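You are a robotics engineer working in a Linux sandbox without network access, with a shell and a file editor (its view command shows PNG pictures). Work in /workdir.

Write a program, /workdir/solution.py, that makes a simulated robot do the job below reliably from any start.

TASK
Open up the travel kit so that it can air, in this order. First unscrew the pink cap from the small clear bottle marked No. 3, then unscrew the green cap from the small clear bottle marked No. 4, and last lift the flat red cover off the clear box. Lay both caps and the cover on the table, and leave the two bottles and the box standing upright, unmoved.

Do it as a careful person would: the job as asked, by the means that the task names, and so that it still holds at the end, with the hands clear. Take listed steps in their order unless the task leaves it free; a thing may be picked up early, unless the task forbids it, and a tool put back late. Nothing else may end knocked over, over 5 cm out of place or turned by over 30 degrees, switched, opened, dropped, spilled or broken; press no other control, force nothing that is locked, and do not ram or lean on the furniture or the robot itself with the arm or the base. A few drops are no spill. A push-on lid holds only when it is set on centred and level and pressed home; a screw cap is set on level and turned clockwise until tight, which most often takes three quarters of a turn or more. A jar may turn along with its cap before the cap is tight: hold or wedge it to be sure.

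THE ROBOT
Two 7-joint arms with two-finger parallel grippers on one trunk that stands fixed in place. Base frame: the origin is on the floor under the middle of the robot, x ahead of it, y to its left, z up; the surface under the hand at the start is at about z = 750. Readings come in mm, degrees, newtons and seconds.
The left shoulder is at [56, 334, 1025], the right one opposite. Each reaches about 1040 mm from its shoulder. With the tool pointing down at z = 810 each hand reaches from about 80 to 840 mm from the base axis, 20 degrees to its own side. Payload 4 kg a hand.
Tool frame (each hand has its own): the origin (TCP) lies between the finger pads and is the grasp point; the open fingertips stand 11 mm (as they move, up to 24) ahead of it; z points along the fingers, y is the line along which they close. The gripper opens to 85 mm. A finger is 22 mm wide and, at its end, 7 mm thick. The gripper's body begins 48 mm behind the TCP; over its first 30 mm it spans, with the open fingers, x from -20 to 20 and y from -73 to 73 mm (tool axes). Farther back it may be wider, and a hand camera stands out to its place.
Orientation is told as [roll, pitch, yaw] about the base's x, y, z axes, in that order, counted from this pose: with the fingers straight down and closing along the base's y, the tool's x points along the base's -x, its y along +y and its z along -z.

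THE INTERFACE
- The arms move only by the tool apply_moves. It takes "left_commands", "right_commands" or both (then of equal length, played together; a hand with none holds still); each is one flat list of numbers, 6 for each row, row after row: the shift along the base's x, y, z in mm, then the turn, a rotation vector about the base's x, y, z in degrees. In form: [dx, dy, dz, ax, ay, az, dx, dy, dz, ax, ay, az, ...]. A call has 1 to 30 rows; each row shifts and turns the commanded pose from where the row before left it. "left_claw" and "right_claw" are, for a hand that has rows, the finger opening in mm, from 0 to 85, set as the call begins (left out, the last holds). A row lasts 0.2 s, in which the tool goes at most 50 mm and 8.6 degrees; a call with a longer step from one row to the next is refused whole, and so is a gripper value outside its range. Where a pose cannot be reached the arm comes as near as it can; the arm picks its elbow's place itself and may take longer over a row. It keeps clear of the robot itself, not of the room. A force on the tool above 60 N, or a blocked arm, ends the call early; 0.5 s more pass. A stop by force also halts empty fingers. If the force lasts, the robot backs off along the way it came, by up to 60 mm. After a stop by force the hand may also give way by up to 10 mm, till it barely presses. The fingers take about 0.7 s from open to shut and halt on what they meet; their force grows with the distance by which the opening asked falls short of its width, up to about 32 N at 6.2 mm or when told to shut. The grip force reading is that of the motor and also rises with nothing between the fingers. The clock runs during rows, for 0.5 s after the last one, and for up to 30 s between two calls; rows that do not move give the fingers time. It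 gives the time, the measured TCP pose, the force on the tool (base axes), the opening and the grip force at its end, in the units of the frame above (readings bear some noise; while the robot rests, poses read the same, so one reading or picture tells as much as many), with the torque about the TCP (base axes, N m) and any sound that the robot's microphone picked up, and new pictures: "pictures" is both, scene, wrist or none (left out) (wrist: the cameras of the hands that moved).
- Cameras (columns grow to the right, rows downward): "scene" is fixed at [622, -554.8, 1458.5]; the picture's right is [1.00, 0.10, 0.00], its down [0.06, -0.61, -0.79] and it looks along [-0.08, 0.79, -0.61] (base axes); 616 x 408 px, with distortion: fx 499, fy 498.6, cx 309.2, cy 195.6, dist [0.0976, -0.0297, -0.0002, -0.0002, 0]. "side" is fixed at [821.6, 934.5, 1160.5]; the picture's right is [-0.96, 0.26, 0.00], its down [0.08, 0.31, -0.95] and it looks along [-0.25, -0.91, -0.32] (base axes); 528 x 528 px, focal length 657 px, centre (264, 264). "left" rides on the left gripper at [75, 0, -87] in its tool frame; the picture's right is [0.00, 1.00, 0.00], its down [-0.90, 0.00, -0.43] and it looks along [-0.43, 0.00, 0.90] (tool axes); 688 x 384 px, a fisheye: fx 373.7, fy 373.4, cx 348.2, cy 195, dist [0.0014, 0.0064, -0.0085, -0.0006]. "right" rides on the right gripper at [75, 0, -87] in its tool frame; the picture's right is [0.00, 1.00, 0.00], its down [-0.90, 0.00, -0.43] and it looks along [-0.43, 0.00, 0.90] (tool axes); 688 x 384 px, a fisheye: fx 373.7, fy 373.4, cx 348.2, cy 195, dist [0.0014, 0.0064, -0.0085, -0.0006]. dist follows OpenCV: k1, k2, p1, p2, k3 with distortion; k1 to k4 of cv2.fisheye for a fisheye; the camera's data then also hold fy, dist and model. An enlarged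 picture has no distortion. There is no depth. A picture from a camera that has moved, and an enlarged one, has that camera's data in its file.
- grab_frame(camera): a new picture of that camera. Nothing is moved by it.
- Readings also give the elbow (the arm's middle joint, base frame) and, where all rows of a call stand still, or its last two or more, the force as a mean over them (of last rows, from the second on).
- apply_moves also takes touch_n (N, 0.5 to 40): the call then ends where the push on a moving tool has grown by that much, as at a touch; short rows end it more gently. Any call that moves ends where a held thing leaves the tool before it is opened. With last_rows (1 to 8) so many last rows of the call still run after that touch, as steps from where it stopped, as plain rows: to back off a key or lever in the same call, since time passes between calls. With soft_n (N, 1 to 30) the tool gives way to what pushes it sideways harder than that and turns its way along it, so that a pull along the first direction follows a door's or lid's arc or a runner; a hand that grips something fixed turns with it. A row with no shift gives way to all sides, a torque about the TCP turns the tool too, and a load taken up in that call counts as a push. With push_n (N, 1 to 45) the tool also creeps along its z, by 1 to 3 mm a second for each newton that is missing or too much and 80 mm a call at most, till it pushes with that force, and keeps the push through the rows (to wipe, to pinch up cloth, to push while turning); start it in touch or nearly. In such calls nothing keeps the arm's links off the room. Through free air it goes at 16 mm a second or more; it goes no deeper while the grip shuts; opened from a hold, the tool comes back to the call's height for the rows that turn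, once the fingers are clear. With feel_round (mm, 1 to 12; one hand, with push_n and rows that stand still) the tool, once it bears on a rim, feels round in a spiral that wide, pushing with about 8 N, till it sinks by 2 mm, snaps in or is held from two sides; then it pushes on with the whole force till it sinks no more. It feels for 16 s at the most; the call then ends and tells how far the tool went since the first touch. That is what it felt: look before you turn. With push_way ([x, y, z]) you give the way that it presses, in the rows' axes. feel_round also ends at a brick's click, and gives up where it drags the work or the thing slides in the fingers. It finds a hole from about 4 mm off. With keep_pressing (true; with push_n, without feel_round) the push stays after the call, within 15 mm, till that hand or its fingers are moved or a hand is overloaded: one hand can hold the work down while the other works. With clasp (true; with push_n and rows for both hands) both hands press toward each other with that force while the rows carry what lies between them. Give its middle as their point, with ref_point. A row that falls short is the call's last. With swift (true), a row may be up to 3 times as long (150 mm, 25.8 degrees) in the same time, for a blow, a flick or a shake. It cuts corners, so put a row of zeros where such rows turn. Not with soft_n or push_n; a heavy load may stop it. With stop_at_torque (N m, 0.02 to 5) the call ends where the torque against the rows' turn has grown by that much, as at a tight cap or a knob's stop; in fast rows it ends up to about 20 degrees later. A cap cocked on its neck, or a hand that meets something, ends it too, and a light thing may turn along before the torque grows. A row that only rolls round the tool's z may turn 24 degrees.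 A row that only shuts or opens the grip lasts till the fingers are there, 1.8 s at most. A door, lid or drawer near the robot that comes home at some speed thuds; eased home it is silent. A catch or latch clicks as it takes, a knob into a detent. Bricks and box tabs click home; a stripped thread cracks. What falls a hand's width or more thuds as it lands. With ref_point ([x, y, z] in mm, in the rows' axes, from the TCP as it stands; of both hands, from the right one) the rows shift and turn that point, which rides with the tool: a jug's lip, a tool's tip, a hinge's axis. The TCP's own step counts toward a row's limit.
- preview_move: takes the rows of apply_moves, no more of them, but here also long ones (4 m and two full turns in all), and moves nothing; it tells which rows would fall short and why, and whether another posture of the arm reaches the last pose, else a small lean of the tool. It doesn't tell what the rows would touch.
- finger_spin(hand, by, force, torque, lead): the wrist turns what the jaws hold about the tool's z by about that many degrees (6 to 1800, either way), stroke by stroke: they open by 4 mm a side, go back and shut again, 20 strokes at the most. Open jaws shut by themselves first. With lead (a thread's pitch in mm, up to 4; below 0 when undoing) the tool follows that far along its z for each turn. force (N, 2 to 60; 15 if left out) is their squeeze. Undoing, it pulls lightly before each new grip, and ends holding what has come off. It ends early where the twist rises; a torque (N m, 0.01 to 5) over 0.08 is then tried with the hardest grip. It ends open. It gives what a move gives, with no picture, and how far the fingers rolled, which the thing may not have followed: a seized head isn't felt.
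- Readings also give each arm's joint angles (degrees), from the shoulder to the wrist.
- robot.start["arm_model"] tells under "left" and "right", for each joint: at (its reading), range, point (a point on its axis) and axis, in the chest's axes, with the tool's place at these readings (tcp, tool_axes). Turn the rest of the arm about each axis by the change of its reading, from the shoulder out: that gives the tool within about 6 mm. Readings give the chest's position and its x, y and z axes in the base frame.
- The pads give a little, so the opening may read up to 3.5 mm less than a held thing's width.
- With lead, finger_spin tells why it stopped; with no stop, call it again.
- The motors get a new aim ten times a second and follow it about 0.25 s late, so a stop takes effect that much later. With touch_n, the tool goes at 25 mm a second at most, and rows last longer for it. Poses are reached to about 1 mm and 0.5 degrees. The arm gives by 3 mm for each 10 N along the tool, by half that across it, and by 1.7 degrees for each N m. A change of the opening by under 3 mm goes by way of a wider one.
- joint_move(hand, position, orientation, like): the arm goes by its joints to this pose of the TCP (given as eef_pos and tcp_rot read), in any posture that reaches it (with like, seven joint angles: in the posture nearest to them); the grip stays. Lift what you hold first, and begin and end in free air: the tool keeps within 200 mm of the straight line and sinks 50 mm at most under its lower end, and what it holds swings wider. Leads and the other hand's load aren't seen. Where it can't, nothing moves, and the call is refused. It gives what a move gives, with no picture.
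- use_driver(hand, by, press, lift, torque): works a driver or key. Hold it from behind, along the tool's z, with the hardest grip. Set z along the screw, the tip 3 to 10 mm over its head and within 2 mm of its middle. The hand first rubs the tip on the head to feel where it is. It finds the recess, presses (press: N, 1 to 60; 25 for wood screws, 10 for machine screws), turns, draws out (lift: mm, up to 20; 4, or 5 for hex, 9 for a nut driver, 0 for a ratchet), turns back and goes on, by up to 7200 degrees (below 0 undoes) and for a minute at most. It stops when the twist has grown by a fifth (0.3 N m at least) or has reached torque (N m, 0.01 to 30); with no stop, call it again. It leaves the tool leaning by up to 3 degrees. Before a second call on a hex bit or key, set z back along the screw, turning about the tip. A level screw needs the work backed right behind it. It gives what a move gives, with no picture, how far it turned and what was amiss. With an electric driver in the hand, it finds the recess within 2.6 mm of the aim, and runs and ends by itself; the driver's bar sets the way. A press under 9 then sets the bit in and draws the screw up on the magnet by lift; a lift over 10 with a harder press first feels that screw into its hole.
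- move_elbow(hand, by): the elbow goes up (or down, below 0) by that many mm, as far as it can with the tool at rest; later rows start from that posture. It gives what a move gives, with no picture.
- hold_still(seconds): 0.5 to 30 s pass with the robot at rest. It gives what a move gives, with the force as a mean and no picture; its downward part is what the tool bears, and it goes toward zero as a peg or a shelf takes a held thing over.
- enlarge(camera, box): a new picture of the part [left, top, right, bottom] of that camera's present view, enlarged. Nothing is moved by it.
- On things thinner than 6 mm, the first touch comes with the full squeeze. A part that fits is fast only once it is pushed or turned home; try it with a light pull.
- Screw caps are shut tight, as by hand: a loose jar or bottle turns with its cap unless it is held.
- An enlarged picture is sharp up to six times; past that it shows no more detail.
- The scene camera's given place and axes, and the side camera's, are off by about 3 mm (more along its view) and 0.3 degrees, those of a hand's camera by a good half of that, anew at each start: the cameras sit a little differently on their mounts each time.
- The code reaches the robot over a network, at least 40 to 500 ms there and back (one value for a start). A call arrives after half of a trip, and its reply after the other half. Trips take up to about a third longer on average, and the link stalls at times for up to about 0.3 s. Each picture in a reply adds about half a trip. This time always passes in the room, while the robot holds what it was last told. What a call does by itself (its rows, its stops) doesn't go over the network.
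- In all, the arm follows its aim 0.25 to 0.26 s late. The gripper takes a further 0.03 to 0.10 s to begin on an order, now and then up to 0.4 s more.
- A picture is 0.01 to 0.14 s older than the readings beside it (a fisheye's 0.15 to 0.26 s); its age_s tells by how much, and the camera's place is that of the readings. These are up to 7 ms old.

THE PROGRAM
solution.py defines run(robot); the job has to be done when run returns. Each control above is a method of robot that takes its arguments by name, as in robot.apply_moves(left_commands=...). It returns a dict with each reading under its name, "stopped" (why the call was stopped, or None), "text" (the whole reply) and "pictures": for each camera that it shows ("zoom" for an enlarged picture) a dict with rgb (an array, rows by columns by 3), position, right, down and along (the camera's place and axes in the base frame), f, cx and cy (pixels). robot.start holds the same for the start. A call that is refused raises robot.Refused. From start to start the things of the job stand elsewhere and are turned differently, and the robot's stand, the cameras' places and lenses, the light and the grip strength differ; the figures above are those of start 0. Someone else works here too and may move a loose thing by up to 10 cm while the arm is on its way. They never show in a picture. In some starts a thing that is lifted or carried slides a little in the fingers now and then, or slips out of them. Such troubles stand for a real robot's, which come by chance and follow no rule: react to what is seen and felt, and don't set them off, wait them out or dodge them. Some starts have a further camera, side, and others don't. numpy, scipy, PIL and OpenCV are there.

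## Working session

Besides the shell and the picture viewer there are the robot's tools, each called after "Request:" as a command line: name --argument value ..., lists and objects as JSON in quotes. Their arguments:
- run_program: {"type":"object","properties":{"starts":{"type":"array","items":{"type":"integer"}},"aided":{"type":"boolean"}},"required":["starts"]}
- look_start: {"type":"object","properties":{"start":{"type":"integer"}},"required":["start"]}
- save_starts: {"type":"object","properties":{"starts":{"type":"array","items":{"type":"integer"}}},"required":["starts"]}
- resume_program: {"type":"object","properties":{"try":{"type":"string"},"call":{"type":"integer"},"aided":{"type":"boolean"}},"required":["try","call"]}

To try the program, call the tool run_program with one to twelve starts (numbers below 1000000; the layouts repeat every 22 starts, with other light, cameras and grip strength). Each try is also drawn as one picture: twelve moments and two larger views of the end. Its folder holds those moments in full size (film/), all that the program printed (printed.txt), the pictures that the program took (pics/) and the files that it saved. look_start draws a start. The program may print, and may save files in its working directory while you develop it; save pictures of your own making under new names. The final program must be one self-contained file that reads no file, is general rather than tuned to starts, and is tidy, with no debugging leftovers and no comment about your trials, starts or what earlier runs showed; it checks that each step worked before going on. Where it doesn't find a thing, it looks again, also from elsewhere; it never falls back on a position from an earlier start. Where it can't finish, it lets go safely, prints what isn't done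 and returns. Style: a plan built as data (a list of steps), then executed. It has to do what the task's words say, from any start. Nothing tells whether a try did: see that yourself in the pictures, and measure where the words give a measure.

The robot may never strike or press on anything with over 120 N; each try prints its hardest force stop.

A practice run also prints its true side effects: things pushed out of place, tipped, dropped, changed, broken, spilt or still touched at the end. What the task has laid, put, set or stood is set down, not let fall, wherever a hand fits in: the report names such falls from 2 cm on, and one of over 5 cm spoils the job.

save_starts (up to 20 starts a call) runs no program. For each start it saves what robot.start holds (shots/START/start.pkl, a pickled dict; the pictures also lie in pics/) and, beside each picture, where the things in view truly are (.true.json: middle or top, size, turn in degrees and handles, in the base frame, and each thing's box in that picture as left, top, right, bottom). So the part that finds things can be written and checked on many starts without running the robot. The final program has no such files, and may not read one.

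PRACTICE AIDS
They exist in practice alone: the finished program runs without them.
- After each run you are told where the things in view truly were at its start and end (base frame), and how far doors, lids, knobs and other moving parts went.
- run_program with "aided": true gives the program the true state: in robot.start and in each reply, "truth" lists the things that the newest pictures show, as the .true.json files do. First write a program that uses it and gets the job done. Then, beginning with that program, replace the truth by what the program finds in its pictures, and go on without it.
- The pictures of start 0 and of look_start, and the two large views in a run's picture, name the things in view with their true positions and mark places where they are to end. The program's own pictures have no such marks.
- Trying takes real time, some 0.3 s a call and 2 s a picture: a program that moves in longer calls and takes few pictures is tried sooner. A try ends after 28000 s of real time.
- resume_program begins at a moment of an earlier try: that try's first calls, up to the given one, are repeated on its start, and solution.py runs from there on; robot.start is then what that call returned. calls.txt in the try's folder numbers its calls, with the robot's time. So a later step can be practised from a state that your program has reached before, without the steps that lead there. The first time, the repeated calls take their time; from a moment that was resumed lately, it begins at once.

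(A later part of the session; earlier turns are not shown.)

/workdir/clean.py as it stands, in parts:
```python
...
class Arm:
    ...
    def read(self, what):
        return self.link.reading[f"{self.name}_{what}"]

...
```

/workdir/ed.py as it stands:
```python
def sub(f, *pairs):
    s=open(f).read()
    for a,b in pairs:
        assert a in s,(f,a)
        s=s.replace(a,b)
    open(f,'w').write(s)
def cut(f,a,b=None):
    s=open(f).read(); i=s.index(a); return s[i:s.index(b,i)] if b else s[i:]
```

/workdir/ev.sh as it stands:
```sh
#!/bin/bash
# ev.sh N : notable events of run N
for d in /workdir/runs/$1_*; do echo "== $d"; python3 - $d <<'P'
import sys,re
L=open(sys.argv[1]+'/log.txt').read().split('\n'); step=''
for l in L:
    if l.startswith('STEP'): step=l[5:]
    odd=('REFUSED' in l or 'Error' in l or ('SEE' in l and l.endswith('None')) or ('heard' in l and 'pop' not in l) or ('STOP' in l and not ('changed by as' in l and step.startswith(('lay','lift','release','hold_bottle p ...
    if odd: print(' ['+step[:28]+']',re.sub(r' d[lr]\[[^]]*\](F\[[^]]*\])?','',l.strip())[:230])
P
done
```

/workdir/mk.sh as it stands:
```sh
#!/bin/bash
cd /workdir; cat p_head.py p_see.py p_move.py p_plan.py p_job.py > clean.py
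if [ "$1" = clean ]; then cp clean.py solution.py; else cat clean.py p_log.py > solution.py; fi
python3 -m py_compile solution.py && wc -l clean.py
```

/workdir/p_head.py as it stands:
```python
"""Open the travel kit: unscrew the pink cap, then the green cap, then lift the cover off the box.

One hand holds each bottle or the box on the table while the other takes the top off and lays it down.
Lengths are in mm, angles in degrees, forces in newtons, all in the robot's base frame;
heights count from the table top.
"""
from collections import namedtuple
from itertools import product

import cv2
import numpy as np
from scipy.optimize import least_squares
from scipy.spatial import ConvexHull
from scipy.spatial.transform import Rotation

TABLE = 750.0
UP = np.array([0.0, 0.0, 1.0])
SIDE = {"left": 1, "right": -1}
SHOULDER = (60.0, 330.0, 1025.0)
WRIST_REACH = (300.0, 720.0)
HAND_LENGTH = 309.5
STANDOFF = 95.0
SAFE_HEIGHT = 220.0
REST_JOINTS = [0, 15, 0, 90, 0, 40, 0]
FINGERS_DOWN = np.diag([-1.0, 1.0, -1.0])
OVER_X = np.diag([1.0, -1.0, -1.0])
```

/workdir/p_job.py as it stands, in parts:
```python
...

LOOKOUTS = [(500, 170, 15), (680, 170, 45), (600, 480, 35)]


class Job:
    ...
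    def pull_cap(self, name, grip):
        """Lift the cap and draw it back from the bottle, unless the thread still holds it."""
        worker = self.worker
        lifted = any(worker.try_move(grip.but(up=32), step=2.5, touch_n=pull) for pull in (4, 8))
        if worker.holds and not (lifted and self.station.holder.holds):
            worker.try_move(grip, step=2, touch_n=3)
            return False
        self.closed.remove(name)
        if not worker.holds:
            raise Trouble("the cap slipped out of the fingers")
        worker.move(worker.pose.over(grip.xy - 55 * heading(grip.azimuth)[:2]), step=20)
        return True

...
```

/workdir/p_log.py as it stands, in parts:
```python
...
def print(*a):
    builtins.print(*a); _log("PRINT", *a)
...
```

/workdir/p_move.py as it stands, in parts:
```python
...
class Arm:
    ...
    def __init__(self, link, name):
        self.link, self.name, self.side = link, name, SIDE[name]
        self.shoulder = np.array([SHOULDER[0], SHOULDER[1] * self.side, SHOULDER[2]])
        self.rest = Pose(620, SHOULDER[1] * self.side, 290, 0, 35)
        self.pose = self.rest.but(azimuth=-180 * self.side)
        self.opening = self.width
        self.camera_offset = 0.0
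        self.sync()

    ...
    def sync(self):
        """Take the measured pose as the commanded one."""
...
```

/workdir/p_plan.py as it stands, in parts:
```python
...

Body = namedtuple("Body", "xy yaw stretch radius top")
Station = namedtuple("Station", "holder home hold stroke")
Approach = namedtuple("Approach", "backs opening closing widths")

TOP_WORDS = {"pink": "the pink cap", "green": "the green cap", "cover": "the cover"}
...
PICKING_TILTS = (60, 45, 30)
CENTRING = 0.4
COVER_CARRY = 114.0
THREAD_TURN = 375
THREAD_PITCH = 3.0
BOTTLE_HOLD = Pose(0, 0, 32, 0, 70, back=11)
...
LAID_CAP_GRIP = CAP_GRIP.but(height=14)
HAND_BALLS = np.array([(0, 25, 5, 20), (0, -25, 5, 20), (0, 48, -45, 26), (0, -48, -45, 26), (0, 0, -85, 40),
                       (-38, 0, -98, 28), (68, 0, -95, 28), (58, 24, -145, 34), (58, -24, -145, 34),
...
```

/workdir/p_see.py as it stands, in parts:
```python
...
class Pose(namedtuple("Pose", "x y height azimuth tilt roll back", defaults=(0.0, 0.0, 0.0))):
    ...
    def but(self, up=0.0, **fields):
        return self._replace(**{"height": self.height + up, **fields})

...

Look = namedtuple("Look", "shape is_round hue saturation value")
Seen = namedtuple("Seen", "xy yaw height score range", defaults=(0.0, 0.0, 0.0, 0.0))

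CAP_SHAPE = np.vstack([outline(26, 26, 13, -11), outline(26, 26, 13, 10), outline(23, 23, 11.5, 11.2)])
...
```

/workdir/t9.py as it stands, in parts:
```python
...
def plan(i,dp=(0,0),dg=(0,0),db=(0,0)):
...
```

```bash
cd /workdir && ./ev.sh 027 | cut -c1-170; grep TRUTH runs/027_start16/log.txt | tail -3 | cut -c1-160; ./mk.sh; cat > t11.py <<'E'
from t9 import *
from multiprocessing import Pool
def f(a):
    i,k,d=a
    try: return a,plan(i,**{k:np.array(d)})
    except Trouble as e: return a,'FAIL '+str(e)
jobs=[(i,k,(round(100*np.cos(t)),round(100*np.sin(t)))) for i in (0,1,12,16,17) for k in('dp','dg','db') for t in np.radians(range(0,360,45))]
import re
with Pool(4) as P:
    for a,l in P.imap(f,jobs):
        gaps=[int(x) for x in re.findall(r'(?:gap|hand) (-?\d+)',l)]; sh=[int(x) for x in re.findall(r'sh(\d+)',l)]
        if 'FAIL' in l or min(gaps)<12 or max(sh)>120: print(a,l[:190])
E
time python3 t11.py
```

```text
== /workdir/runs/027_start1
 [lay_cap green] PRINT Trouble while trying to unscrew the green cap and lay it on the table: dropped on purpose.
 [pick_up_cap green] PRINT Trouble while trying to unscrew the green cap and lay it on the table: the cap fell back on its bottle.
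 [unscrew green] 110 t177.9 l n13 {'touch_n': 4} [721, -309, 837] [0, 60, 114] F[0.0, 0.3, -1.2] Tz0.0 w25.6/33.5 q[19, 86, -66, 44, 54, 17, 17]  STOP stopped in row 4 (l
 [unscrew green] 111 t181.3 l n13 {'touch_n': 8} [720, -312, 855] [0, 60, 114] F[0.4, 0.3, -2.5] Tz0.01 w25.6/33.5 q[19, 84, -66, 44, 53, 18, 17]  STOP stopped in row 13 
 [unscrew green] 112 t182.9 l n10 {'touch_n': 3} [720, -311, 853] [0, 60, 114] F[0.0, -0.1, 0.6] Tz-0.01 w25.6/33.5 q[19, 84, -66, 44, 53, 18, 17]  STOP stopped in row 5 
 [unscrew green] 122 t196.7 l n13 {'touch_n': 4} [717, -315, 839] [0, 60, 156] F[0.4, -0.1, 0.0] Tz0.01 w26.0/33.7 q[66, 76, 42, 48, 0, 10, -49]  STOP stopped in row 3 (l
 [check_laid green] SEE 138 green views 4 [ 761.1 -172.7] at 12.0 yaw 0.0 s 0.81 err [2.1 0.3]
== /workdir/runs/027_start14
 [lay_cap pink] PRINT Trouble while trying to unscrew the pink cap and lay it on the table: dropped on purpose.
 [check_laid pink] SEE 102 pink views 4 [794.2 169.8] at 12.0 yaw 0.0 s 0.67 err [ 0.2 -0.2]
== /workdir/runs/027_start16
 [lay_cap pink] PRINT Trouble while trying to unscrew the pink cap and lay it on the table: dropped on purpose.
 [pick_up_cap pink] PRINT Trouble while trying to unscrew the pink cap and lay it on the table: the cap fell back on its bottle.
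 [unscrew pink] 146 t215.1 r n13 {'touch_n': 4} [878, 208, 836] [0, 60, -158] F[-0.7, -0.9, -1.9] Tz0.0 w26.2/33.5 q[40, 82, 15, 24, 18, 18, -39]  STOP stopped in row 8 (
 [check_laid pink] SEE 162 pink views 4 [846.7  47.2] at 12.0 yaw 0.0 s 0.84 err [ -41.3 -163.8]
== /workdir/runs/027_start17
 [lay_cap green] PRINT Trouble while trying to unscrew the green cap and lay it on the table: dropped on purpose.
 [pick_up_cap green] PRINT Trouble while trying to unscrew the green cap and lay it on the table: the cap fell back on its bottle.
 [check_laid green] SEE 153 green views 4 [ 752.2 -276.5] at 12.0 yaw 0.0 s 0.81 err [-0.8 -0.5]
== /workdir/runs/027_start9
 [lay_cap green] PRINT Trouble while trying to unscrew the green cap and lay it on the table: dropped on purpose.
 [pick_up_cap green] PRINT Trouble while trying to unscrew the green cap and lay it on the table: the cap fell back on its bottle.
 [unscrew green] 110 t181.4 l n13 {'touch_n': 4} [773, -231, 838] [0, 60, 120] F[-0.5, -0.2, -0.3] Tz-0.05 w26.7/33.8 q[11, 85, -65, 48, 57, 15, 13]  STOP stopped in row 
 [check_laid green] SEE 127 green views 4 [ 765.2 -162.2] at 12.0 yaw 0.0 s 0.83 err [0.2 4.8]
      TRUTH bottle cap [839, 195, 860] y-58.0 t0
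      TRUTH bottle cap [848, 45, 779] y-35.0 t1
      TRUTH bottle cap [849, 45, 763] y-35.0 t1
894 clean.py
(0, 'dp', (100, 0)) 0 [520. 142.] | p az-42 sh180 (38, 66) to[-157. -194.] gap 36 hand 20 own 65 oth 176 | g az72 sh0 (-52, -8) to[-232.  -20.] gap 47 hand 20 own 216 oth 188
(0, 'dp', (71, 71)) 0 [520. 142.] | p az-39 sh200 (42, 68) to[-136. -238.] gap 33 hand 30 own 86 oth 177 | g az72 sh0 (-52, -8) to[-232.  -20.] gap 47 hand 20 own 216 oth 188
(0, 'dp', (0, 100)) 0 [520. 142.] | p az-48 sh160 (32, 66) to[ -83. -200.] gap 28 hand 24 own 72 oth 194 | g az72 sh0 (-52, -8) to[ 10. 176.] gap 24 hand 23 own 159 oth 180
(1, 'dg', (-71, 71)) 1 [470. -99.] | p az-69 sh0 (12, 54) to[-62. -40.] gap 33 hand 21 own 57 oth 249 | g az57 sh0 (-66, -24) to[ 98. 125.] gap 9 hand 23 own 141 oth 194
(1, 'db', (71, -71)) 1 [ 541. -170.] | p az-69 sh0 (12, 54) to[-62. -40.] gap 33 hand 21 own 57 oth 264 | g az57 sh0 (-66, -24) to[ 98. 125.] gap 9 hand 23 own 142 oth 194
(12, 'dp', (100, 0)) 12 [570.  19.] | p az-36 sh180 (44, 68) to[-151. -205.] gap 34 hand 30 own 90 oth 180 | g az66 sh0 (-58, -14) to[-233.    0.] gap 25 hand 20 own 216 oth 168
(12, 'dp', (71, 71)) 12 [570.  19.] | p az-39 sh180 (42, 68) to[-123. -201.] gap 32 hand 23 own 79 oth 204 | g az66 sh0 (-58, -14) to[ -1. 121.] gap 22 hand 20 own 104 oth 186
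(16, 'dp', (100, 0)) 16 [570. -37.] | p az-39 sh160 (42, 68) to[-161. -192.] gap 22 hand 31 own 96 oth 173 | g az66 sh0 (-58, -16) to[-10.  94.] gap 20 hand 18 own 78 oth 167
(16, 'dp', (71, 71)) 16 [570. -37.] | p az-42 sh140 (38, 62) to[-159. -185.] gap 24 hand 22 own 98 oth 182 | g az66 sh0 (-58, -16) to[  5. 121.] gap 25 hand 22 own 104 oth 192
(17, 'dg', (-71, 71)) 17 [ 520. -129.] | p az-72 sh0 (8, 52) to[-63. -37.] gap 32 hand 21 own 57 oth 250 | g az60 sh0 (-64, -20) to[-198.  -85.] gap 41 hand 11 own 199 oth 182
(17, 'db', (71, -71)) 17 [ 591. -200.] | p az-72 sh0 (8, 52) to[-63. -37.] gap 33 hand 21 own 57 oth 266 | g az48 sh0 (-56, -32) to[ 99. 135.] gap 8 hand 23 own 150 oth 194
real	0m45.579s
user	1m27.653s
sys	0m0.709s
```

```bash
cd /workdir && awk '/DROP/{f=1} f' runs/027_start1/log.txt | awk '/STEP unscrew/{f=1} f' | sed -E 's/ q\[[^]]*\]//; s/stopped in row ([0-9]+) \((left|right) hand\): the force on the tool changed by as much.*/touch row \1/' | cut -c1-190 | head -42
```

```text
STEP unscrew green
  107 t174.3 l n3  [717, -312, 836] [0, 60, 114] F[1.4, -0.4, 0.2] Tz0.05 w40.1/33.5  dl[0.1, 0.0, -0.2] dr[-0.2, 1.5, -0.4]F[-2.1, -0.4, 2.6] 
  108 t175.6 l n1 {'claw': 0} [721, -309, 837] [0, 60, 114] F[4.8, 1.2, 0.7] Tz0.03 w25.6/33.5  dl[4.5, 3.4, 0.7] dr[-1.5, 0.4, -0.4]F[-4.6, -0.8, 1.8] 
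  109 t176.5 l n1  [721, -309, 837] [0, 60, 114] F[3.9, 0.8, 0.7] Tz0.01 w25.6/33.5  dl[3.3, 2.7, 0.7] dr[-1.3, 0.2, -0.4]F[-5.2, -1.6, 3.0] 
  110 t177.9 l n13 {'touch_n': 4} [721, -309, 837] [0, 60, 114] F[0.0, 0.3, -1.2] Tz0.0 w25.6/33.5  dl[0.0, 0.0, 0.0] dr[0.0, 0.0, 0.0]F[0.0, -0.6, -0.6] STOP touch row 4
  111 t181.3 l n13 {'touch_n': 8} [720, -312, 855] [0, 60, 114] F[0.4, 0.3, -2.5] Tz0.01 w25.6/33.5  dl[0.0, 0.0, 0.0] dr[0.0, 0.0, 0.0]F[0.0, -1.5, 2.1] STOP touch row 13
      TRUTH bottle [724, -320, 807] y-88.0 t1; bottle cap [724, -320, 844] y-118.0 t1
  112 t182.9 l n10 {'touch_n': 3} [720, -311, 853] [0, 60, 114] F[0.0, -0.1, 0.6] Tz-0.01 w25.6/33.5  dl[0.0, 0.0, 0.0] dr[0.0, 0.0, 0.0]F[-0.7, -0.5, -0.7] STOP touch row 5
  113 t184.1 l n1 {'claw': 38} [720, -312, 852] [0, 60, 114] F[-0.2, 0.8, -0.2] Tz-0.01 w38.9/33.5  dl[0.0, -0.1, -0.1] dr[0.1, -0.2, -0.2]F[-0.1, 0.1, 0.0] 
  114 t185.6 l n4  [719, -312, 835] [0, 60, 114] F[-0.3, -0.1, 0.1] Tz0.02 w38.9/33.5  dl[0.1, 0.1, -1.0] dr[0.0, -0.2, -0.1]F[0.7, 0.6, -0.3] 
  115 t187.2 r n4 {'touch_n': 2} [722, -325, 786] [1, 70, -122] F[0.1, -0.9, -0.4] Tz0.0 w33.5/38.9  dl[-0.0, -0.1, -0.5]F[0.0, 0.2, 1.0] dr[-0.4, -0.1, -0.2] 
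      TRUTH bottle [726, -319, 801] y-88.0 t1; bottle cap [726, -319, 837] y-118.0 t1
  116 t188.3 r n1 {'claw': 55} [722, -325, 786] [-1, 70, -124] F[-0.1, 0.7, 0.7] Tz-0.03 w55.0/38.9  dl[-0.0, -0.1, -0.6]F[0.3, 0.6, -0.3] dr[-0.3, -0.2, 0.0] 
      TRUTH bottle [726, -315, 790] y-92.0 t0; bottle cap [726, -315, 826] y-122.0 t0
  117 t189.2 r n1  [722, -325, 786] [-1, 70, -124] F[-1.0, -1.1, 0.5] Tz-0.03 w55.0/38.9  dl[-0.0, -0.1, -0.5]F[-0.7, -0.2, 0.5] dr[-0.3, -0.2, -0.1] 
  118 t190.5 r n1 {'claw': 0} [722, -325, 786] [0, 70, -123] F[1.0, 0.6, -0.4] Tz-0.01 w33.7/38.9  dl[-0.0, -0.1, -0.6]F[-1.1, -0.1, -0.5] dr[-0.4, -0.3, -0.3] 
  119 t191.5 l n1  [719, -313, 836] [0, 60, 114] F[1.2, 0.7, 0.1] Tz0.0 w38.9/33.7  dl[-0.0, -0.1, -0.5] dr[-0.3, -0.3, -0.2]F[0.5, 0.4, -0.1] 
  120 t192.7 l n1 {'claw': 0} [723, -310, 836] [0, 60, 114] F[2.7, 2.2, -0.4] Tz0.02 w26.0/33.7  dl[4.1, 2.5, -0.1] dr[-1.5, -0.9, -0.4]F[-3.7, -0.6, 0.2] 
  121 t195.3 l n6  [719, -314, 836] [0, 60, 156] F[4.8, 1.3, -0.1] Tz0.04 w26.0/33.7  dl[4.2, 4.1, -0.4] dr[-1.8, -1.2, -0.4]F[-3.6, -1.5, -0.5] 
  122 t196.7 l n13 {'touch_n': 4} [717, -315, 839] [0, 60, 156] F[0.4, -0.1, 0.0] Tz0.01 w26.0/33.7  dl[0.0, 0.0, 0.0] dr[0.0, 0.0, 0.0]F[-1.0, -1.0, 0.1] STOP touch row 3
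      TRUTH bottle cap [724, -318, 829] y-80.0 t0
  123 t199.8 l n12 {'touch_n': 8} [714, -319, 869] [0, 60, 156] F[0.1, 0.2, 0.1] Tz0.01 w25.6/33.7  dl[-0.2, -0.9, 0.4] dr[0.1, 0.0, 0.2]F[0.1, -0.3, 0.7] 
      TRUTH bottle cap [720, -322, 860] y-78.0 t0
  124 t201.2 l n3  [664, -295, 870] [0, 60, 156] F[-0.2, 0.3, -1.0] Tz0.02 w25.6/33.7  dl[0.1, 0.6, 1.1] dr[0.0, 0.0, 0.0]F[-0.3, -0.7, 0.5] 
      TRUTH bottle cap [671, -298, 861] y-78.0 t0
STEP lay_cap green
  125 t204.8 l n12  [755, -169, 788] [0, 60, 124] F[0.1, 0.2, 0.1] Tz-0.03 w25.6/33.7  dl[-0.6, -0.1, 0.2] dr[0.2, 0.1, 0.2]F[-0.1, 0.2, -0.3] 
      TRUTH bottle cap [758, -173, 781] y-108.0 t1
  126 t208.9 l n24 {'touch_n': 2.0} [756, -170, 772] [0, 60, 124] F[0.0, 0.0, 1.2] Tz-0.02 w25.6/33.7  dl[0.0, 0.0, 0.0] dr[0.0, 0.0, 0.0]F[-0.3, 1.2, 0.4] STOP touch row 17
      TRUTH bottle cap [759, -173, 765] y-108.0 t1
  127 t210.2 l n1 {'claw': 50} [756, -170, 771] [0, 60, 124] F[0.7, -0.6, 0.5] Tz0.0 w50.4/33.7  dl[0.0, 0.0, -0.1] dr[0.0, 0.0, 0.0]F[-0.6, -0.4, -0.4] 
      TRUTH bottle cap [759, -173, 761] y-108.0 t0
  128 t212.1 l n6  [716, -111, 812] [0, 60, 124] F[0.5, -0.1, 0.7] Tz0.01 w50.4/33.7  dl[-0.8, 0.9, -0.4] dr[-0.1, 0.0, -0.1]F[-0.1, 0.8, -0.7] 
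  129 t213.7 l n4  [715, -111, 968] [0, 60, 124] F[0.6, 0.0, 0.0] Tz0.01 w50.4/33.7  dl[-2.3, 0.5, -1.6] dr[-0.1, 0.1, -0.1]F[1.1, 0.0, 0.4] 
  130 t219.5 l n0 {'hand': 'left'} [620, 331, 1040] [0, 35, -180] F[-1.0, 0.5, 0.2] Tz0.01 w50.4/33.7  dl[0.0, 0.0, 0.0] dr[-0.1, 0.0, 0.0]F[0.7, -0.2, -1.3] 
STEP release green
  131 t221.0 r n1 {'claw': 85} [721, -326, 786] [0, 70, -123] F[-0.1, 0.4, -1.0] Tz-0.05 w85.3/50.4  dl[0.2, -0.3, -0.3]F[-0.1, -0.4, 0.6] dr[-0.1, 0.0, 0.0] 
  132 t222.9 r n6  [678, -393, 814] [0, 70, -123] F[1.0, 0.1, 0.0] Tz0.02 w85.3/50.4  dl[0.2, -0.3, -0.3]F[0.9, -0.1, 1.0] dr[-0.6, -0.3, -0.2] 
  133 t224.4 r n4  [677, -391, 971] [0, 70, -123] F[1.2, 0.2, -0.5] Tz-0.03 w85.3/50.4  dl[0.1, -0.3, -0.3]F[0.0, 1.3, 0.0] dr[-0.9, 1.1, 0.6] 
  134 t229.5 r n0 {'hand': 'right'} [620, -330, 1040] [0, 35, -180] F[0.1, 0.4, 0.4] Tz0.03 w85.3/50.4  dl[0.1, -0.2, -0.3]F[-0.5, 0.1, -0.3] dr[0.0, 0.0, 0.0] 
STEP check_laid green
    SEE 138 green views 4 [ 761.1 -172.7] at 12.0 yaw 0.0 s 0.81 err [2.1 0.3]
```

```bash
cd /workdir && python3 - <<'E'
from ed import *
sub('p_job.py',("for pull in (4, 8))","for pull in PULLS)"))
sub('p_plan.py',("CENTRING = 0.4\n","PULLS = (4, 6)\nCENTRING = 0.4\n"))
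E
./mk.sh clean; python3 -m pyflakes clean.py 2>&1 | head; python3 - <<'E'
import re,ast
s=open('/workdir/clean.py').read()
names=set()
for n in ast.walk(ast.parse(s)):
    if isinstance(n,(ast.FunctionDef,ast.ClassDef)): names.add(n.name)
names|=set(re.findall(r'\b[A-Z][A-Z_]{2,}\b',s))
print([n for n in names if len(re.findall(r'\b'+n+r'\b',s))<2])
print(max(len(l) for l in s.split('\n')))
print([l for l in s.split('\n') if '#' in l])
E
```

```text
895 clean.py
python3.13: No module named pyflakes
['run', 'MORPH_OPEN', 'RETR_EXTERNAL', 'CHAIN_APPROX_NONE']
118
['# ---------------------------------------------------------------- geometry', '# ---------------------------------------------------------------- seeing', '# ---------------------------------------------------------------- moving', '# ---------------------------------------------------------------- choosing poses', '# ---------------------------------------------------------------- the job', '    # Finding things', '    # Holding a bottle or the box', '    # Caps', '    # The cover', '# ---------------------------------------------------------------- the plan']
```

```bash
cd /workdir && python3 - <<'E'
from ed import *
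old=cut('p_head.py','TABLE = 750.0','\n\n\n# ----') if '# ----' in open('p_head.py').read() else None
sub('p_head.py',
("WRIST_REACH = (300.0, 720.0)\n","WRIST_REACH = (300.0, 720.0)  # least and greatest distance of the wrist from its shoulder\n"),
("HAND_LENGTH = 309.5\n","HAND_LENGTH = 309.5  # from the wrist to the grasp point\n"),
("STANDOFF = 95.0\n","STANDOFF = 95.0  # how far back an open hand is clear of what it reaches for\n"))
sub('p_see.py',
('Look = namedtuple("Look", "shape is_round hue saturation value")\n','Look = namedtuple("Look", "shape is_round hue saturation value")  # how a thing looks\n'),
('defaults=(0.0, 0.0, 0.0, 0.0))\n','defaults=(0.0, 0.0, 0.0, 0.0))  # where it was found\n'))
sub('p_move.py',
("        self.pose = self.rest.but(azimuth=-180 * self.side)\n","        self.pose = self.rest.but(azimuth=-180 * self.side)  # only tells sync() which way the wrist is wound\n"))
sub('p_plan.py',
('Body = namedtuple("Body", "xy yaw stretch radius top")\n','Body = namedtuple("Body", "xy yaw stretch radius top")  # an upright obstacle with round ends\n'),
('Station = namedtuple("Station", "holder home hold stroke")\n','Station = namedtuple("Station", "holder home hold stroke")  # where a thing is taken and where it is held\n'),
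('Approach = namedtuple("Approach", "backs opening closing widths")\n','Approach = namedtuple("Approach", "backs opening closing widths")  # stops to look, finger settings, good widths\n'),
("PULLS = (4, 6)\n","PULLS = (4, 6)  # forces with which an unscrewed cap is tried\n"),
("CENTRING = 0.4\n","CENTRING = 0.4  # shift of the grip on a cap for each newton of side push\n"),
("COVER_CARRY = 114.0\n","COVER_CARRY = 114.0  # height of the hand that carries the cover\n"),
("THREAD_TURN = 375\n","THREAD_TURN = 375  # turn after which a cap should be free\n"),
("HAND_BALLS = np","# x, y, z in the tool frame, and radius\nHAND_BALLS = np"))
sub('p_job.py',
("LOOKOUTS = [(500, 170, 15), (680, 170, 45), (600, 480, 35)]\n","LOOKOUTS = [(500, 170, 15), (680, 170, 45), (600, 480, 35)]  # x, y to the hand's own side, and tilt\n"))
E
./mk.sh clean; awk 'length>120' solution.py
```

```text
896 clean.py
```

Request:
run_program --starts '[220,223,226,229,232,235,238,241,244,247,250,253]'

```text
start 220: the program ran to its end; ended at 335 s after 210 calls; force stops 0; side effects: none; picture: runs/028_start220/film.png
truly, at the start (base frame, mm): travel bottle middle [840.0, 392.0, 790.0], turned -90.0 degrees; travel bottle middle [780.0, -78.0, 790.0], turned -90.0 degrees; travel box middle [520.0, 142.0, 780.0], turned 0.0 degrees; lid middle [520.0, 142.0, 809.0], turned 0.0 degrees; travel bottle cap middle [840.0, 392.0, 823.0], turned -90.0 degrees; travel bottle cap middle [780.0, -78.0, 823.0], turned -90.0 degrees
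truly, at the end (base frame, mm): travel bottle middle [840.0, 392.0, 790.0], turned -91.0 degrees; travel bottle middle [780.0, -79.0, 790.0], turned -91.0 degrees; travel box middle [520.0, 142.0, 780.0], turned 0.0 degrees; lid middle [541.0, 291.0, 768.0], turned 0.0 degrees; travel bottle cap middle [746.0, 262.0, 761.0], turned -67.0 degrees; travel bottle cap middle [548.0, -99.0, 761.0], turned -91.0 degrees; microfibre cloth middle [793.0, -492.0, 753.0], its own corners [[704.0, -410.0, 753.0], [710.0, -576.0, 753.0], [877.0, -572.0, 753.0], [871.0, -406.0, 753.0]], 100% lying open; lens case cap middle [965.0, -425.0, 783.0], turned -90.0 degrees
truly, parts that move: lens solution bottle flip lid turns from 0 (shut) to 150 (open) degrees: -0 at the start, -0 to -0 on the way, -0 at the end; outlet switch turns from -6 (shut) to 6 (open) degrees: -6 at the start, -6 to -6 on the way, -6 at the end
Both caps and the cover lie on the table.

start 223: the program ran to its end; ended at 318 s after 188 calls; force stops 0; side effects: none; picture: runs/028_start223/film.png
truly, at the start (base frame, mm): travel bottle middle [790.0, 242.0, 790.0], turned -90.0 degrees; travel bottle middle [730.0, -228.0, 790.0], turned -90.0 degrees; travel box middle [470.0, -8.0, 780.0], turned 0.0 degrees; lid middle [470.0, -8.0, 809.0], turned 0.0 degrees; travel bottle cap middle [790.0, 242.0, 823.0], turned -90.0 degrees; travel bottle cap middle [730.0, -228.0, 823.0], turned -90.0 degrees
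truly, at the end (base frame, mm): travel bottle middle [790.0, 242.0, 790.0], turned -90.0 degrees; travel bottle middle [731.0, -229.0, 790.0], turned -90.0 degrees; travel box middle [470.0, -8.0, 780.0], turned 0.0 degrees; travel bottle cap middle [734.0, 184.0, 761.0], turned -76.0 degrees; lid middle [512.0, -159.0, 768.0], turned 0.0 degrees; travel bottle cap middle [756.0, -84.0, 761.0], turned -104.0 degrees; microfibre cloth middle [743.0, -592.0, 753.0], its own corners [[654.0, -510.0, 753.0], [660.0, -676.0, 753.0], [827.0, -672.0, 753.0], [821.0, -506.0, 753.0]], 100% lying open; lens case cap middle [915.0, -525.0, 783.0], turned -90.0 degrees; lens case middle [915.0, -525.0, 768.0], turned -90.0 degrees
truly, parts that move: lens solution bottle flip lid turns from 0 (shut) to 150 (open) degrees: -0 at the start, -0 to -0 on the way, -0 at the end
Both caps and the cover lie on the table.

start 226: the program ran to its end; ended at 355 s after 222 calls; force stops 0; side effects: none; picture: runs/028_start226/film.png
truly, at the start (base frame, mm): travel bottle middle [790.0, 363.0, 790.0], turned -90.0 degrees; travel bottle middle [730.0, -107.0, 790.0], turned -90.0 degrees; travel box middle [470.0, 113.0, 780.0], turned 0.0 degrees; lid middle [470.0, 113.0, 809.0], turned 0.0 degrees; travel bottle cap middle [730.0, -107.0, 823.0], turned -90.0 degrees
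truly, at the end (base frame, mm): travel bottle middle [791.0, 362.0, 790.0], turned -91.0 degrees; travel bottle middle [728.0, -107.0, 790.0], turned -91.0 degrees; travel box middle [471.0, 113.0, 780.0], turned 0.0 degrees; lid middle [489.0, 243.0, 768.0], turned 0.0 degrees; travel bottle cap middle [753.0, 275.0, 761.0], turned -63.0 degrees; microfibre cloth middle [743.0, -492.0, 753.0], its own corners [[654.0, -410.0, 753.0], [661.0, -576.0, 753.0], [827.0, -572.0, 753.0], [821.0, -406.0, 753.0]], 100% lying open; lens case cap middle [915.0, -425.0, 783.0], turned -90.0 degrees; lens case middle [915.0, -425.0, 768.0], turned -90.0 degrees; travel bottle cap middle [736.0, 42.0, 761.0], turned -104.0 degrees
truly, parts that move: lens solution bottle flip lid turns from 0 (shut) to 150 (open) degrees: -0 at the start, -0 to -0 on the way, -0 at the end
Both caps and the cover lie on the table.

start 229: the program ran to its end; ended at 374 s after 188 calls; force stops 0; side effects: none; picture: runs/028_start229/film.png
truly, at the start (base frame, mm): travel bottle middle [840.0, 228.0, 790.0], turned -90.0 degrees; travel bottle middle [780.0, -242.0, 790.0], turned -90.0 degrees; travel box middle [520.0, -22.0, 780.0], turned 0.0 degrees; lid middle [520.0, -22.0, 809.0], turned 0.0 degrees; travel bottle cap middle [780.0, -242.0, 823.0], turned -90.0 degrees
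truly, at the end (base frame, mm): travel bottle middle [841.0, 228.0, 790.0], turned -89.0 degrees; travel bottle middle [780.0, -242.0, 790.0], turned -90.0 degrees; travel box middle [520.0, -22.0, 780.0], turned 0.0 degrees; lid middle [539.0, -154.0, 768.0], turned 0.0 degrees; travel bottle cap middle [782.0, 187.0, 761.0], turned -58.0 degrees; microfibre cloth middle [793.0, -492.0, 753.0], its own corners [[704.0, -410.0, 753.0], [710.0, -576.0, 753.0], [877.0, -572.0, 753.0], [871.0, -406.0, 753.0]], 100% lying open; travel bottle cap middle [801.0, -95.0, 761.0], turned -103.0 degrees; lens case cap middle [965.0, -425.0, 783.0], turned -90.0 degrees
truly, parts that move: lens solution bottle flip lid turns from 0 (shut) to 150 (open) degrees: -0 at the start, -0 to -0 on the way, -0 at the end
Both caps and the cover lie on the table.

start 232: the program ran to its end; ended at 341 s after 218 calls; force stops 0; side effects: none; picture: runs/028_start232/film.png
truly, at the start (base frame, mm): travel bottle middle [890.0, 269.0, 790.0], turned -90.0 degrees; travel bottle middle [830.0, -201.0, 790.0], turned -90.0 degrees; travel box middle [570.0, 19.0, 780.0], turned 0.0 degrees; lid middle [570.0, 19.0, 809.0], turned 0.0 degrees; travel bottle cap middle [830.0, -201.0, 823.0], turned -90.0 degrees
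truly, at the end (base frame, mm): travel bottle middle [890.0, 269.0, 790.0], turned -91.0 degrees; travel bottle middle [831.0, -202.0, 790.0], turned -91.0 degrees; travel box middle [571.0, 20.0, 780.0], turned 0.0 degrees; lid middle [589.0, 148.0, 768.0], turned 0.0 degrees; travel bottle cap middle [827.0, 170.0, 761.0], turned -56.0 degrees; microfibre cloth middle [843.0, -492.0, 753.0], its own corners [[754.0, -410.0, 753.0], [760.0, -576.0, 753.0], [927.0, -572.0, 753.0], [921.0, -406.0, 753.0]], 100% lying open; travel bottle cap middle [843.0, -54.0, 761.0], turned -90.0 degrees
truly, parts that move: lens solution bottle flip lid turns from 0 (shut) to 150 (open) degrees: -0 at the start, -0 to -0 on the way, -0 at the end
Both caps and the cover lie on the table.

start 235: the program ran to its end; ended at 333 s after 214 calls; force stops 0; side effects: none; picture: runs/028_start235/film.png
truly, at the start (base frame, mm): travel bottle middle [840.0, 334.0, 790.0], turned -90.0 degrees; travel bottle middle [780.0, -136.0, 790.0], turned -90.0 degrees; travel box middle [520.0, 84.0, 780.0], turned 0.0 degrees; lid middle [520.0, 84.0, 809.0], turned 0.0 degrees; travel bottle cap middle [780.0, -136.0, 823.0], turned -90.0 degrees
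truly, at the end (base frame, mm): travel bottle middle [840.0, 334.0, 790.0], turned -91.0 degrees; travel bottle middle [778.0, -135.0, 790.0], turned -91.0 degrees; travel box middle [520.0, 84.0, 780.0], turned 0.0 degrees; lid middle [537.0, 214.0, 768.0], turned 0.0 degrees; travel bottle cap middle [762.0, 237.0, 761.0], turned -60.0 degrees; microfibre cloth middle [793.0, -492.0, 753.0], its own corners [[704.0, -410.0, 753.0], [710.0, -576.0, 753.0], [877.0, -572.0, 753.0], [871.0, -406.0, 753.0]], 100% lying open; lens case cap middle [965.0, -425.0, 783.0], turned -90.0 degrees
truly, parts that move: lens solution bottle flip lid turns from 0 (shut) to 150 (open) degrees: -0 at the start, -0 to -0 on the way, -0 at the end
Both caps and the cover lie on the table.

start 238: the program ran to its end; ended at 356 s after 224 calls; force stops 0; side effects: none; picture: runs/028_start238/film.png
truly, at the start (base frame, mm): travel bottle middle [840.0, 121.0, 790.0], turned -90.0 degrees; travel bottle middle [780.0, -349.0, 790.0], turned -90.0 degrees; travel box middle [520.0, -129.0, 780.0], turned 0.0 degrees; lid middle [520.0, -129.0, 809.0], turned 0.0 degrees; travel bottle cap middle [780.0, -349.0, 823.0], turned -90.0 degrees; travel bottle cap middle [840.0, 121.0, 823.0], turned -90.0 degrees
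truly, at the end (base frame, mm): travel bottle middle [840.0, 121.0, 790.0], turned -89.0 degrees; travel bottle middle [780.0, -349.0, 790.0], turned -89.0 degrees; travel box middle [520.0, -129.0, 780.0], turned 0.0 degrees; lid middle [581.0, -259.0, 768.0], turned 0.0 degrees; travel bottle cap middle [817.0, -197.0, 761.0], turned -60.0 degrees; microfibre cloth middle [793.0, -542.0, 753.0], its own corners [[704.0, -460.0, 753.0], [710.0, -626.0, 753.0], [877.0, -622.0, 753.0], [871.0, -456.0, 753.0]], 100% lying open; travel bottle cap middle [778.0, 74.0, 761.0], turned -56.0 degrees
truly, parts that move: lens solution bottle flip lid turns from 0 (shut) to 150 (open) degrees: -0 at the start, -0 to -0 on the way, -0 at the end; kitchen scale tare button slides from 0 (shut) to 2 (open) mm: -0 at the start, -0 to -0 on the way, -0 at the end
Both caps and the cover lie on the table.

start 241: the program ran to its end; ended at 321 s after 188 calls; force stops 0; side effects: none; picture: runs/028_start241/film.png
truly, at the start (base frame, mm): travel bottle middle [840.0, 160.0, 790.0], turned -90.0 degrees; travel bottle middle [780.0, -310.0, 790.0], turned -90.0 degrees; travel box middle [520.0, -90.0, 780.0], turned 0.0 degrees; travel bottle cap middle [780.0, -310.0, 823.0], turned -90.0 degrees; lid middle [520.0, -90.0, 809.0], turned 0.0 degrees; microfibre cloth middle [793.0, -542.0, 753.0], its own corners [[704.0, -460.0, 753.0], [710.0, -626.0, 753.0], [877.0, -622.0, 753.0], [871.0, -456.0, 753.0]], 100% lying open
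truly, at the end (base frame, mm): travel bottle middle [839.0, 159.0, 790.0], turned -88.0 degrees; travel bottle middle [779.0, -309.0, 790.0], turned -89.0 degrees; travel box middle [521.0, -89.0, 780.0], turned 0.0 degrees; lid middle [541.0, -241.0, 768.0], turned 0.0 degrees; travel bottle cap middle [791.0, -188.0, 761.0], turned -87.0 degrees; travel bottle cap middle [776.0, 109.0, 761.0], turned -97.0 degrees; microfibre cloth middle [793.0, -542.0, 753.0], its own corners [[704.0, -460.0, 753.0], [710.0, -626.0, 753.0], [877.0, -622.0, 753.0], [871.0, -456.0, 753.0]], 100% lying open
truly, parts that move: lens solution bottle flip lid turns from 0 (shut) to 150 (open) degrees: -0 at the start, -0 to -0 on the way, -0 at the end
Both caps and the cover lie on the table.

start 244: the program ran to its end; ended at 365 s after 221 calls; force stops 0; side effects: none; picture: runs/028_start244/film.png
truly, at the start (base frame, mm): travel bottle middle [790.0, 159.0, 790.0], turned -90.0 degrees; travel bottle middle [730.0, -311.0, 790.0], turned -90.0 degrees; travel box middle [470.0, -91.0, 780.0], turned 0.0 degrees; lid middle [470.0, -91.0, 809.0], turned 0.0 degrees; travel bottle cap middle [730.0, -311.0, 823.0], turned -90.0 degrees
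truly, at the end (base frame, mm): travel bottle middle [791.0, 158.0, 790.0], turned -88.0 degrees; travel bottle middle [731.0, -311.0, 790.0], turned -90.0 degrees; travel box middle [471.0, -92.0, 780.0], turned 0.0 degrees; lid middle [489.0, -221.0, 768.0], turned 0.0 degrees; travel bottle cap middle [767.0, -166.0, 761.0], turned -85.0 degrees; travel bottle cap middle [728.0, 120.0, 761.0], turned -74.0 degrees; microfibre cloth middle [743.0, -542.0, 753.0], its own corners [[654.0, -460.0, 753.0], [660.0, -626.0, 753.0], [827.0, -622.0, 753.0], [821.0, -456.0, 753.0]], 100% lying open; lens case cap middle [915.0, -475.0, 783.0], turned -90.0 degrees; lens case middle [915.0, -475.0, 768.0], turned -90.0 degrees
truly, parts that move: lens solution bottle flip lid turns from 0 (shut) to 150 (open) degrees: -0 at the start, -0 to -0 on the way, -0 at the end
Trouble while trying to lift the cover off the box and lay it on the table: the right hand lost its load.
Trouble while trying to lift the cover off the box and lay it on the table: the right hand fell short: stopped in row 1 (right hand): the held thing left the tool; the commanded pose is now the measured one.
Both caps and the cover lie on the table.

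start 247: the program ran to its end; ended at 325 s after 188 calls; force stops 0; side effects: none; picture: runs/028_start247/film.png
truly, at the start (base frame, mm): travel bottle middle [790.0, 263.0, 790.0], turned -90.0 degrees; travel bottle middle [730.0, -207.0, 790.0], turned -90.0 degrees; travel box middle [470.0, 13.0, 780.0], turned 0.0 degrees; lid middle [470.0, 13.0, 809.0], turned 0.0 degrees; travel bottle cap middle [730.0, -207.0, 823.0], turned -90.0 degrees
truly, at the end (base frame, mm): travel bottle middle [791.0, 263.0, 790.0], turned -89.0 degrees; travel bottle middle [730.0, -207.0, 790.0], turned -90.0 degrees; travel box middle [470.0, 13.0, 780.0], turned 0.0 degrees; travel bottle cap middle [734.0, 215.0, 761.0], turned -71.0 degrees; lid middle [491.0, 143.0, 768.0], turned 0.0 degrees; microfibre cloth middle [743.0, -492.0, 753.0], its own corners [[654.0, -410.0, 753.0], [660.0, -576.0, 753.0], [827.0, -572.0, 753.0], [821.0, -406.0, 753.0]], 100% lying open; travel bottle cap middle [738.0, -86.0, 761.0], turned -107.0 degrees; lens case cap middle [915.0, -425.0, 783.0], turned -90.0 degrees; lens case middle [915.0, -425.0, 768.0], turned -90.0 degrees
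truly, parts that move: lens solution bottle flip lid turns from 0 (shut) to 150 (open) degrees: -0 at the start, -0 to -0 on the way, -0 at the end
Both caps and the cover lie on the table.

start 250: the program ran to its end; ended at 315 s after 192 calls; force stops 0; side effects: none; picture: runs/028_start250/film.png
truly, at the start (base frame, mm): travel bottle middle [807.0, 300.0, 790.0], turned -90.0 degrees; travel bottle middle [747.0, -170.0, 790.0], turned -90.0 degrees; travel box middle [487.0, 50.0, 780.0], turned 0.0 degrees; lid middle [487.0, 50.0, 809.0], turned 0.0 degrees; travel bottle cap middle [747.0, -170.0, 823.0], turned -90.0 degrees
truly, at the end (base frame, mm): travel bottle middle [806.0, 299.0, 790.0], turned -90.0 degrees; travel bottle middle [749.0, -170.0, 790.0], turned -91.0 degrees; travel box middle [488.0, 50.0, 780.0], turned 0.0 degrees; lid middle [545.0, 179.0, 768.0], turned 0.0 degrees; travel bottle cap middle [750.0, 241.0, 761.0], turned -73.0 degrees; microfibre cloth middle [793.0, -492.0, 753.0], its own corners [[704.0, -410.0, 753.0], [710.0, -576.0, 753.0], [877.0, -572.0, 753.0], [871.0, -406.0, 753.0]], 100% lying open; travel bottle cap middle [751.0, -52.0, 761.0], turned -93.0 degrees; lens case cap middle [965.0, -425.0, 783.0], turned -90.0 degrees
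truly, parts that move: lens solution bottle flip lid turns from 0 (shut) to 150 (open) degrees: -0 at the start, -0 to -0 on the way, -0 at the end
Both caps and the cover lie on the table.

start 253: the program ran to its end; ended at 320 s after 188 calls; force stops 0; side effects: none; picture: runs/028_start253/film.png
truly, at the start (base frame, mm): travel bottle middle [790.0, 196.0, 790.0], turned -90.0 degrees; travel bottle middle [730.0, -274.0, 790.0], turned -90.0 degrees; travel box middle [470.0, -54.0, 780.0], turned 0.0 degrees; lid middle [470.0, -54.0, 809.0], turned 0.0 degrees; travel bottle cap middle [730.0, -274.0, 823.0], turned -90.0 degrees
truly, at the end (base frame, mm): travel bottle middle [792.0, 196.0, 790.0], turned -88.0 degrees; travel bottle middle [729.0, -273.0, 790.0], turned -90.0 degrees; travel box middle [471.0, -53.0, 780.0], turned -1.0 degrees; lid middle [495.0, -204.0, 768.0], turned 0.0 degrees; travel bottle cap middle [735.0, 143.0, 761.0], turned -55.0 degrees; travel bottle cap middle [761.0, -128.0, 761.0], turned -70.0 degrees; microfibre cloth middle [743.0, -542.0, 753.0], its own corners [[654.0, -460.0, 753.0], [660.0, -626.0, 753.0], [827.0, -622.0, 753.0], [821.0, -456.0, 753.0]], 100% lying open; lens case cap middle [915.0, -475.0, 783.0], turned -90.0 degrees; lens case middle [915.0, -475.0, 768.0], turned -90.0 degrees
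truly, parts that move: lens solution bottle flip lid turns from 0 (shut) to 150 (open) degrees: -0 at the start, -0 to -0 on the way, -0 at the end
Both caps and the cover lie on the table.
```

```bash
cd /workdir && cmp solution.py clean.py && cmp solution.py runs/028_start220/solution.py && echo same && cp solution.py old/final_028.py; ls runs/028_start244/film
```

```text
same
00_0s.png
01_18s.png
02_44s.png
03_63s.png
04_89s.png
05_119s.png
06_138s.png
07_178s.png
08_220s.png
09_257s.png
10_303s.png
11_365s.png
```

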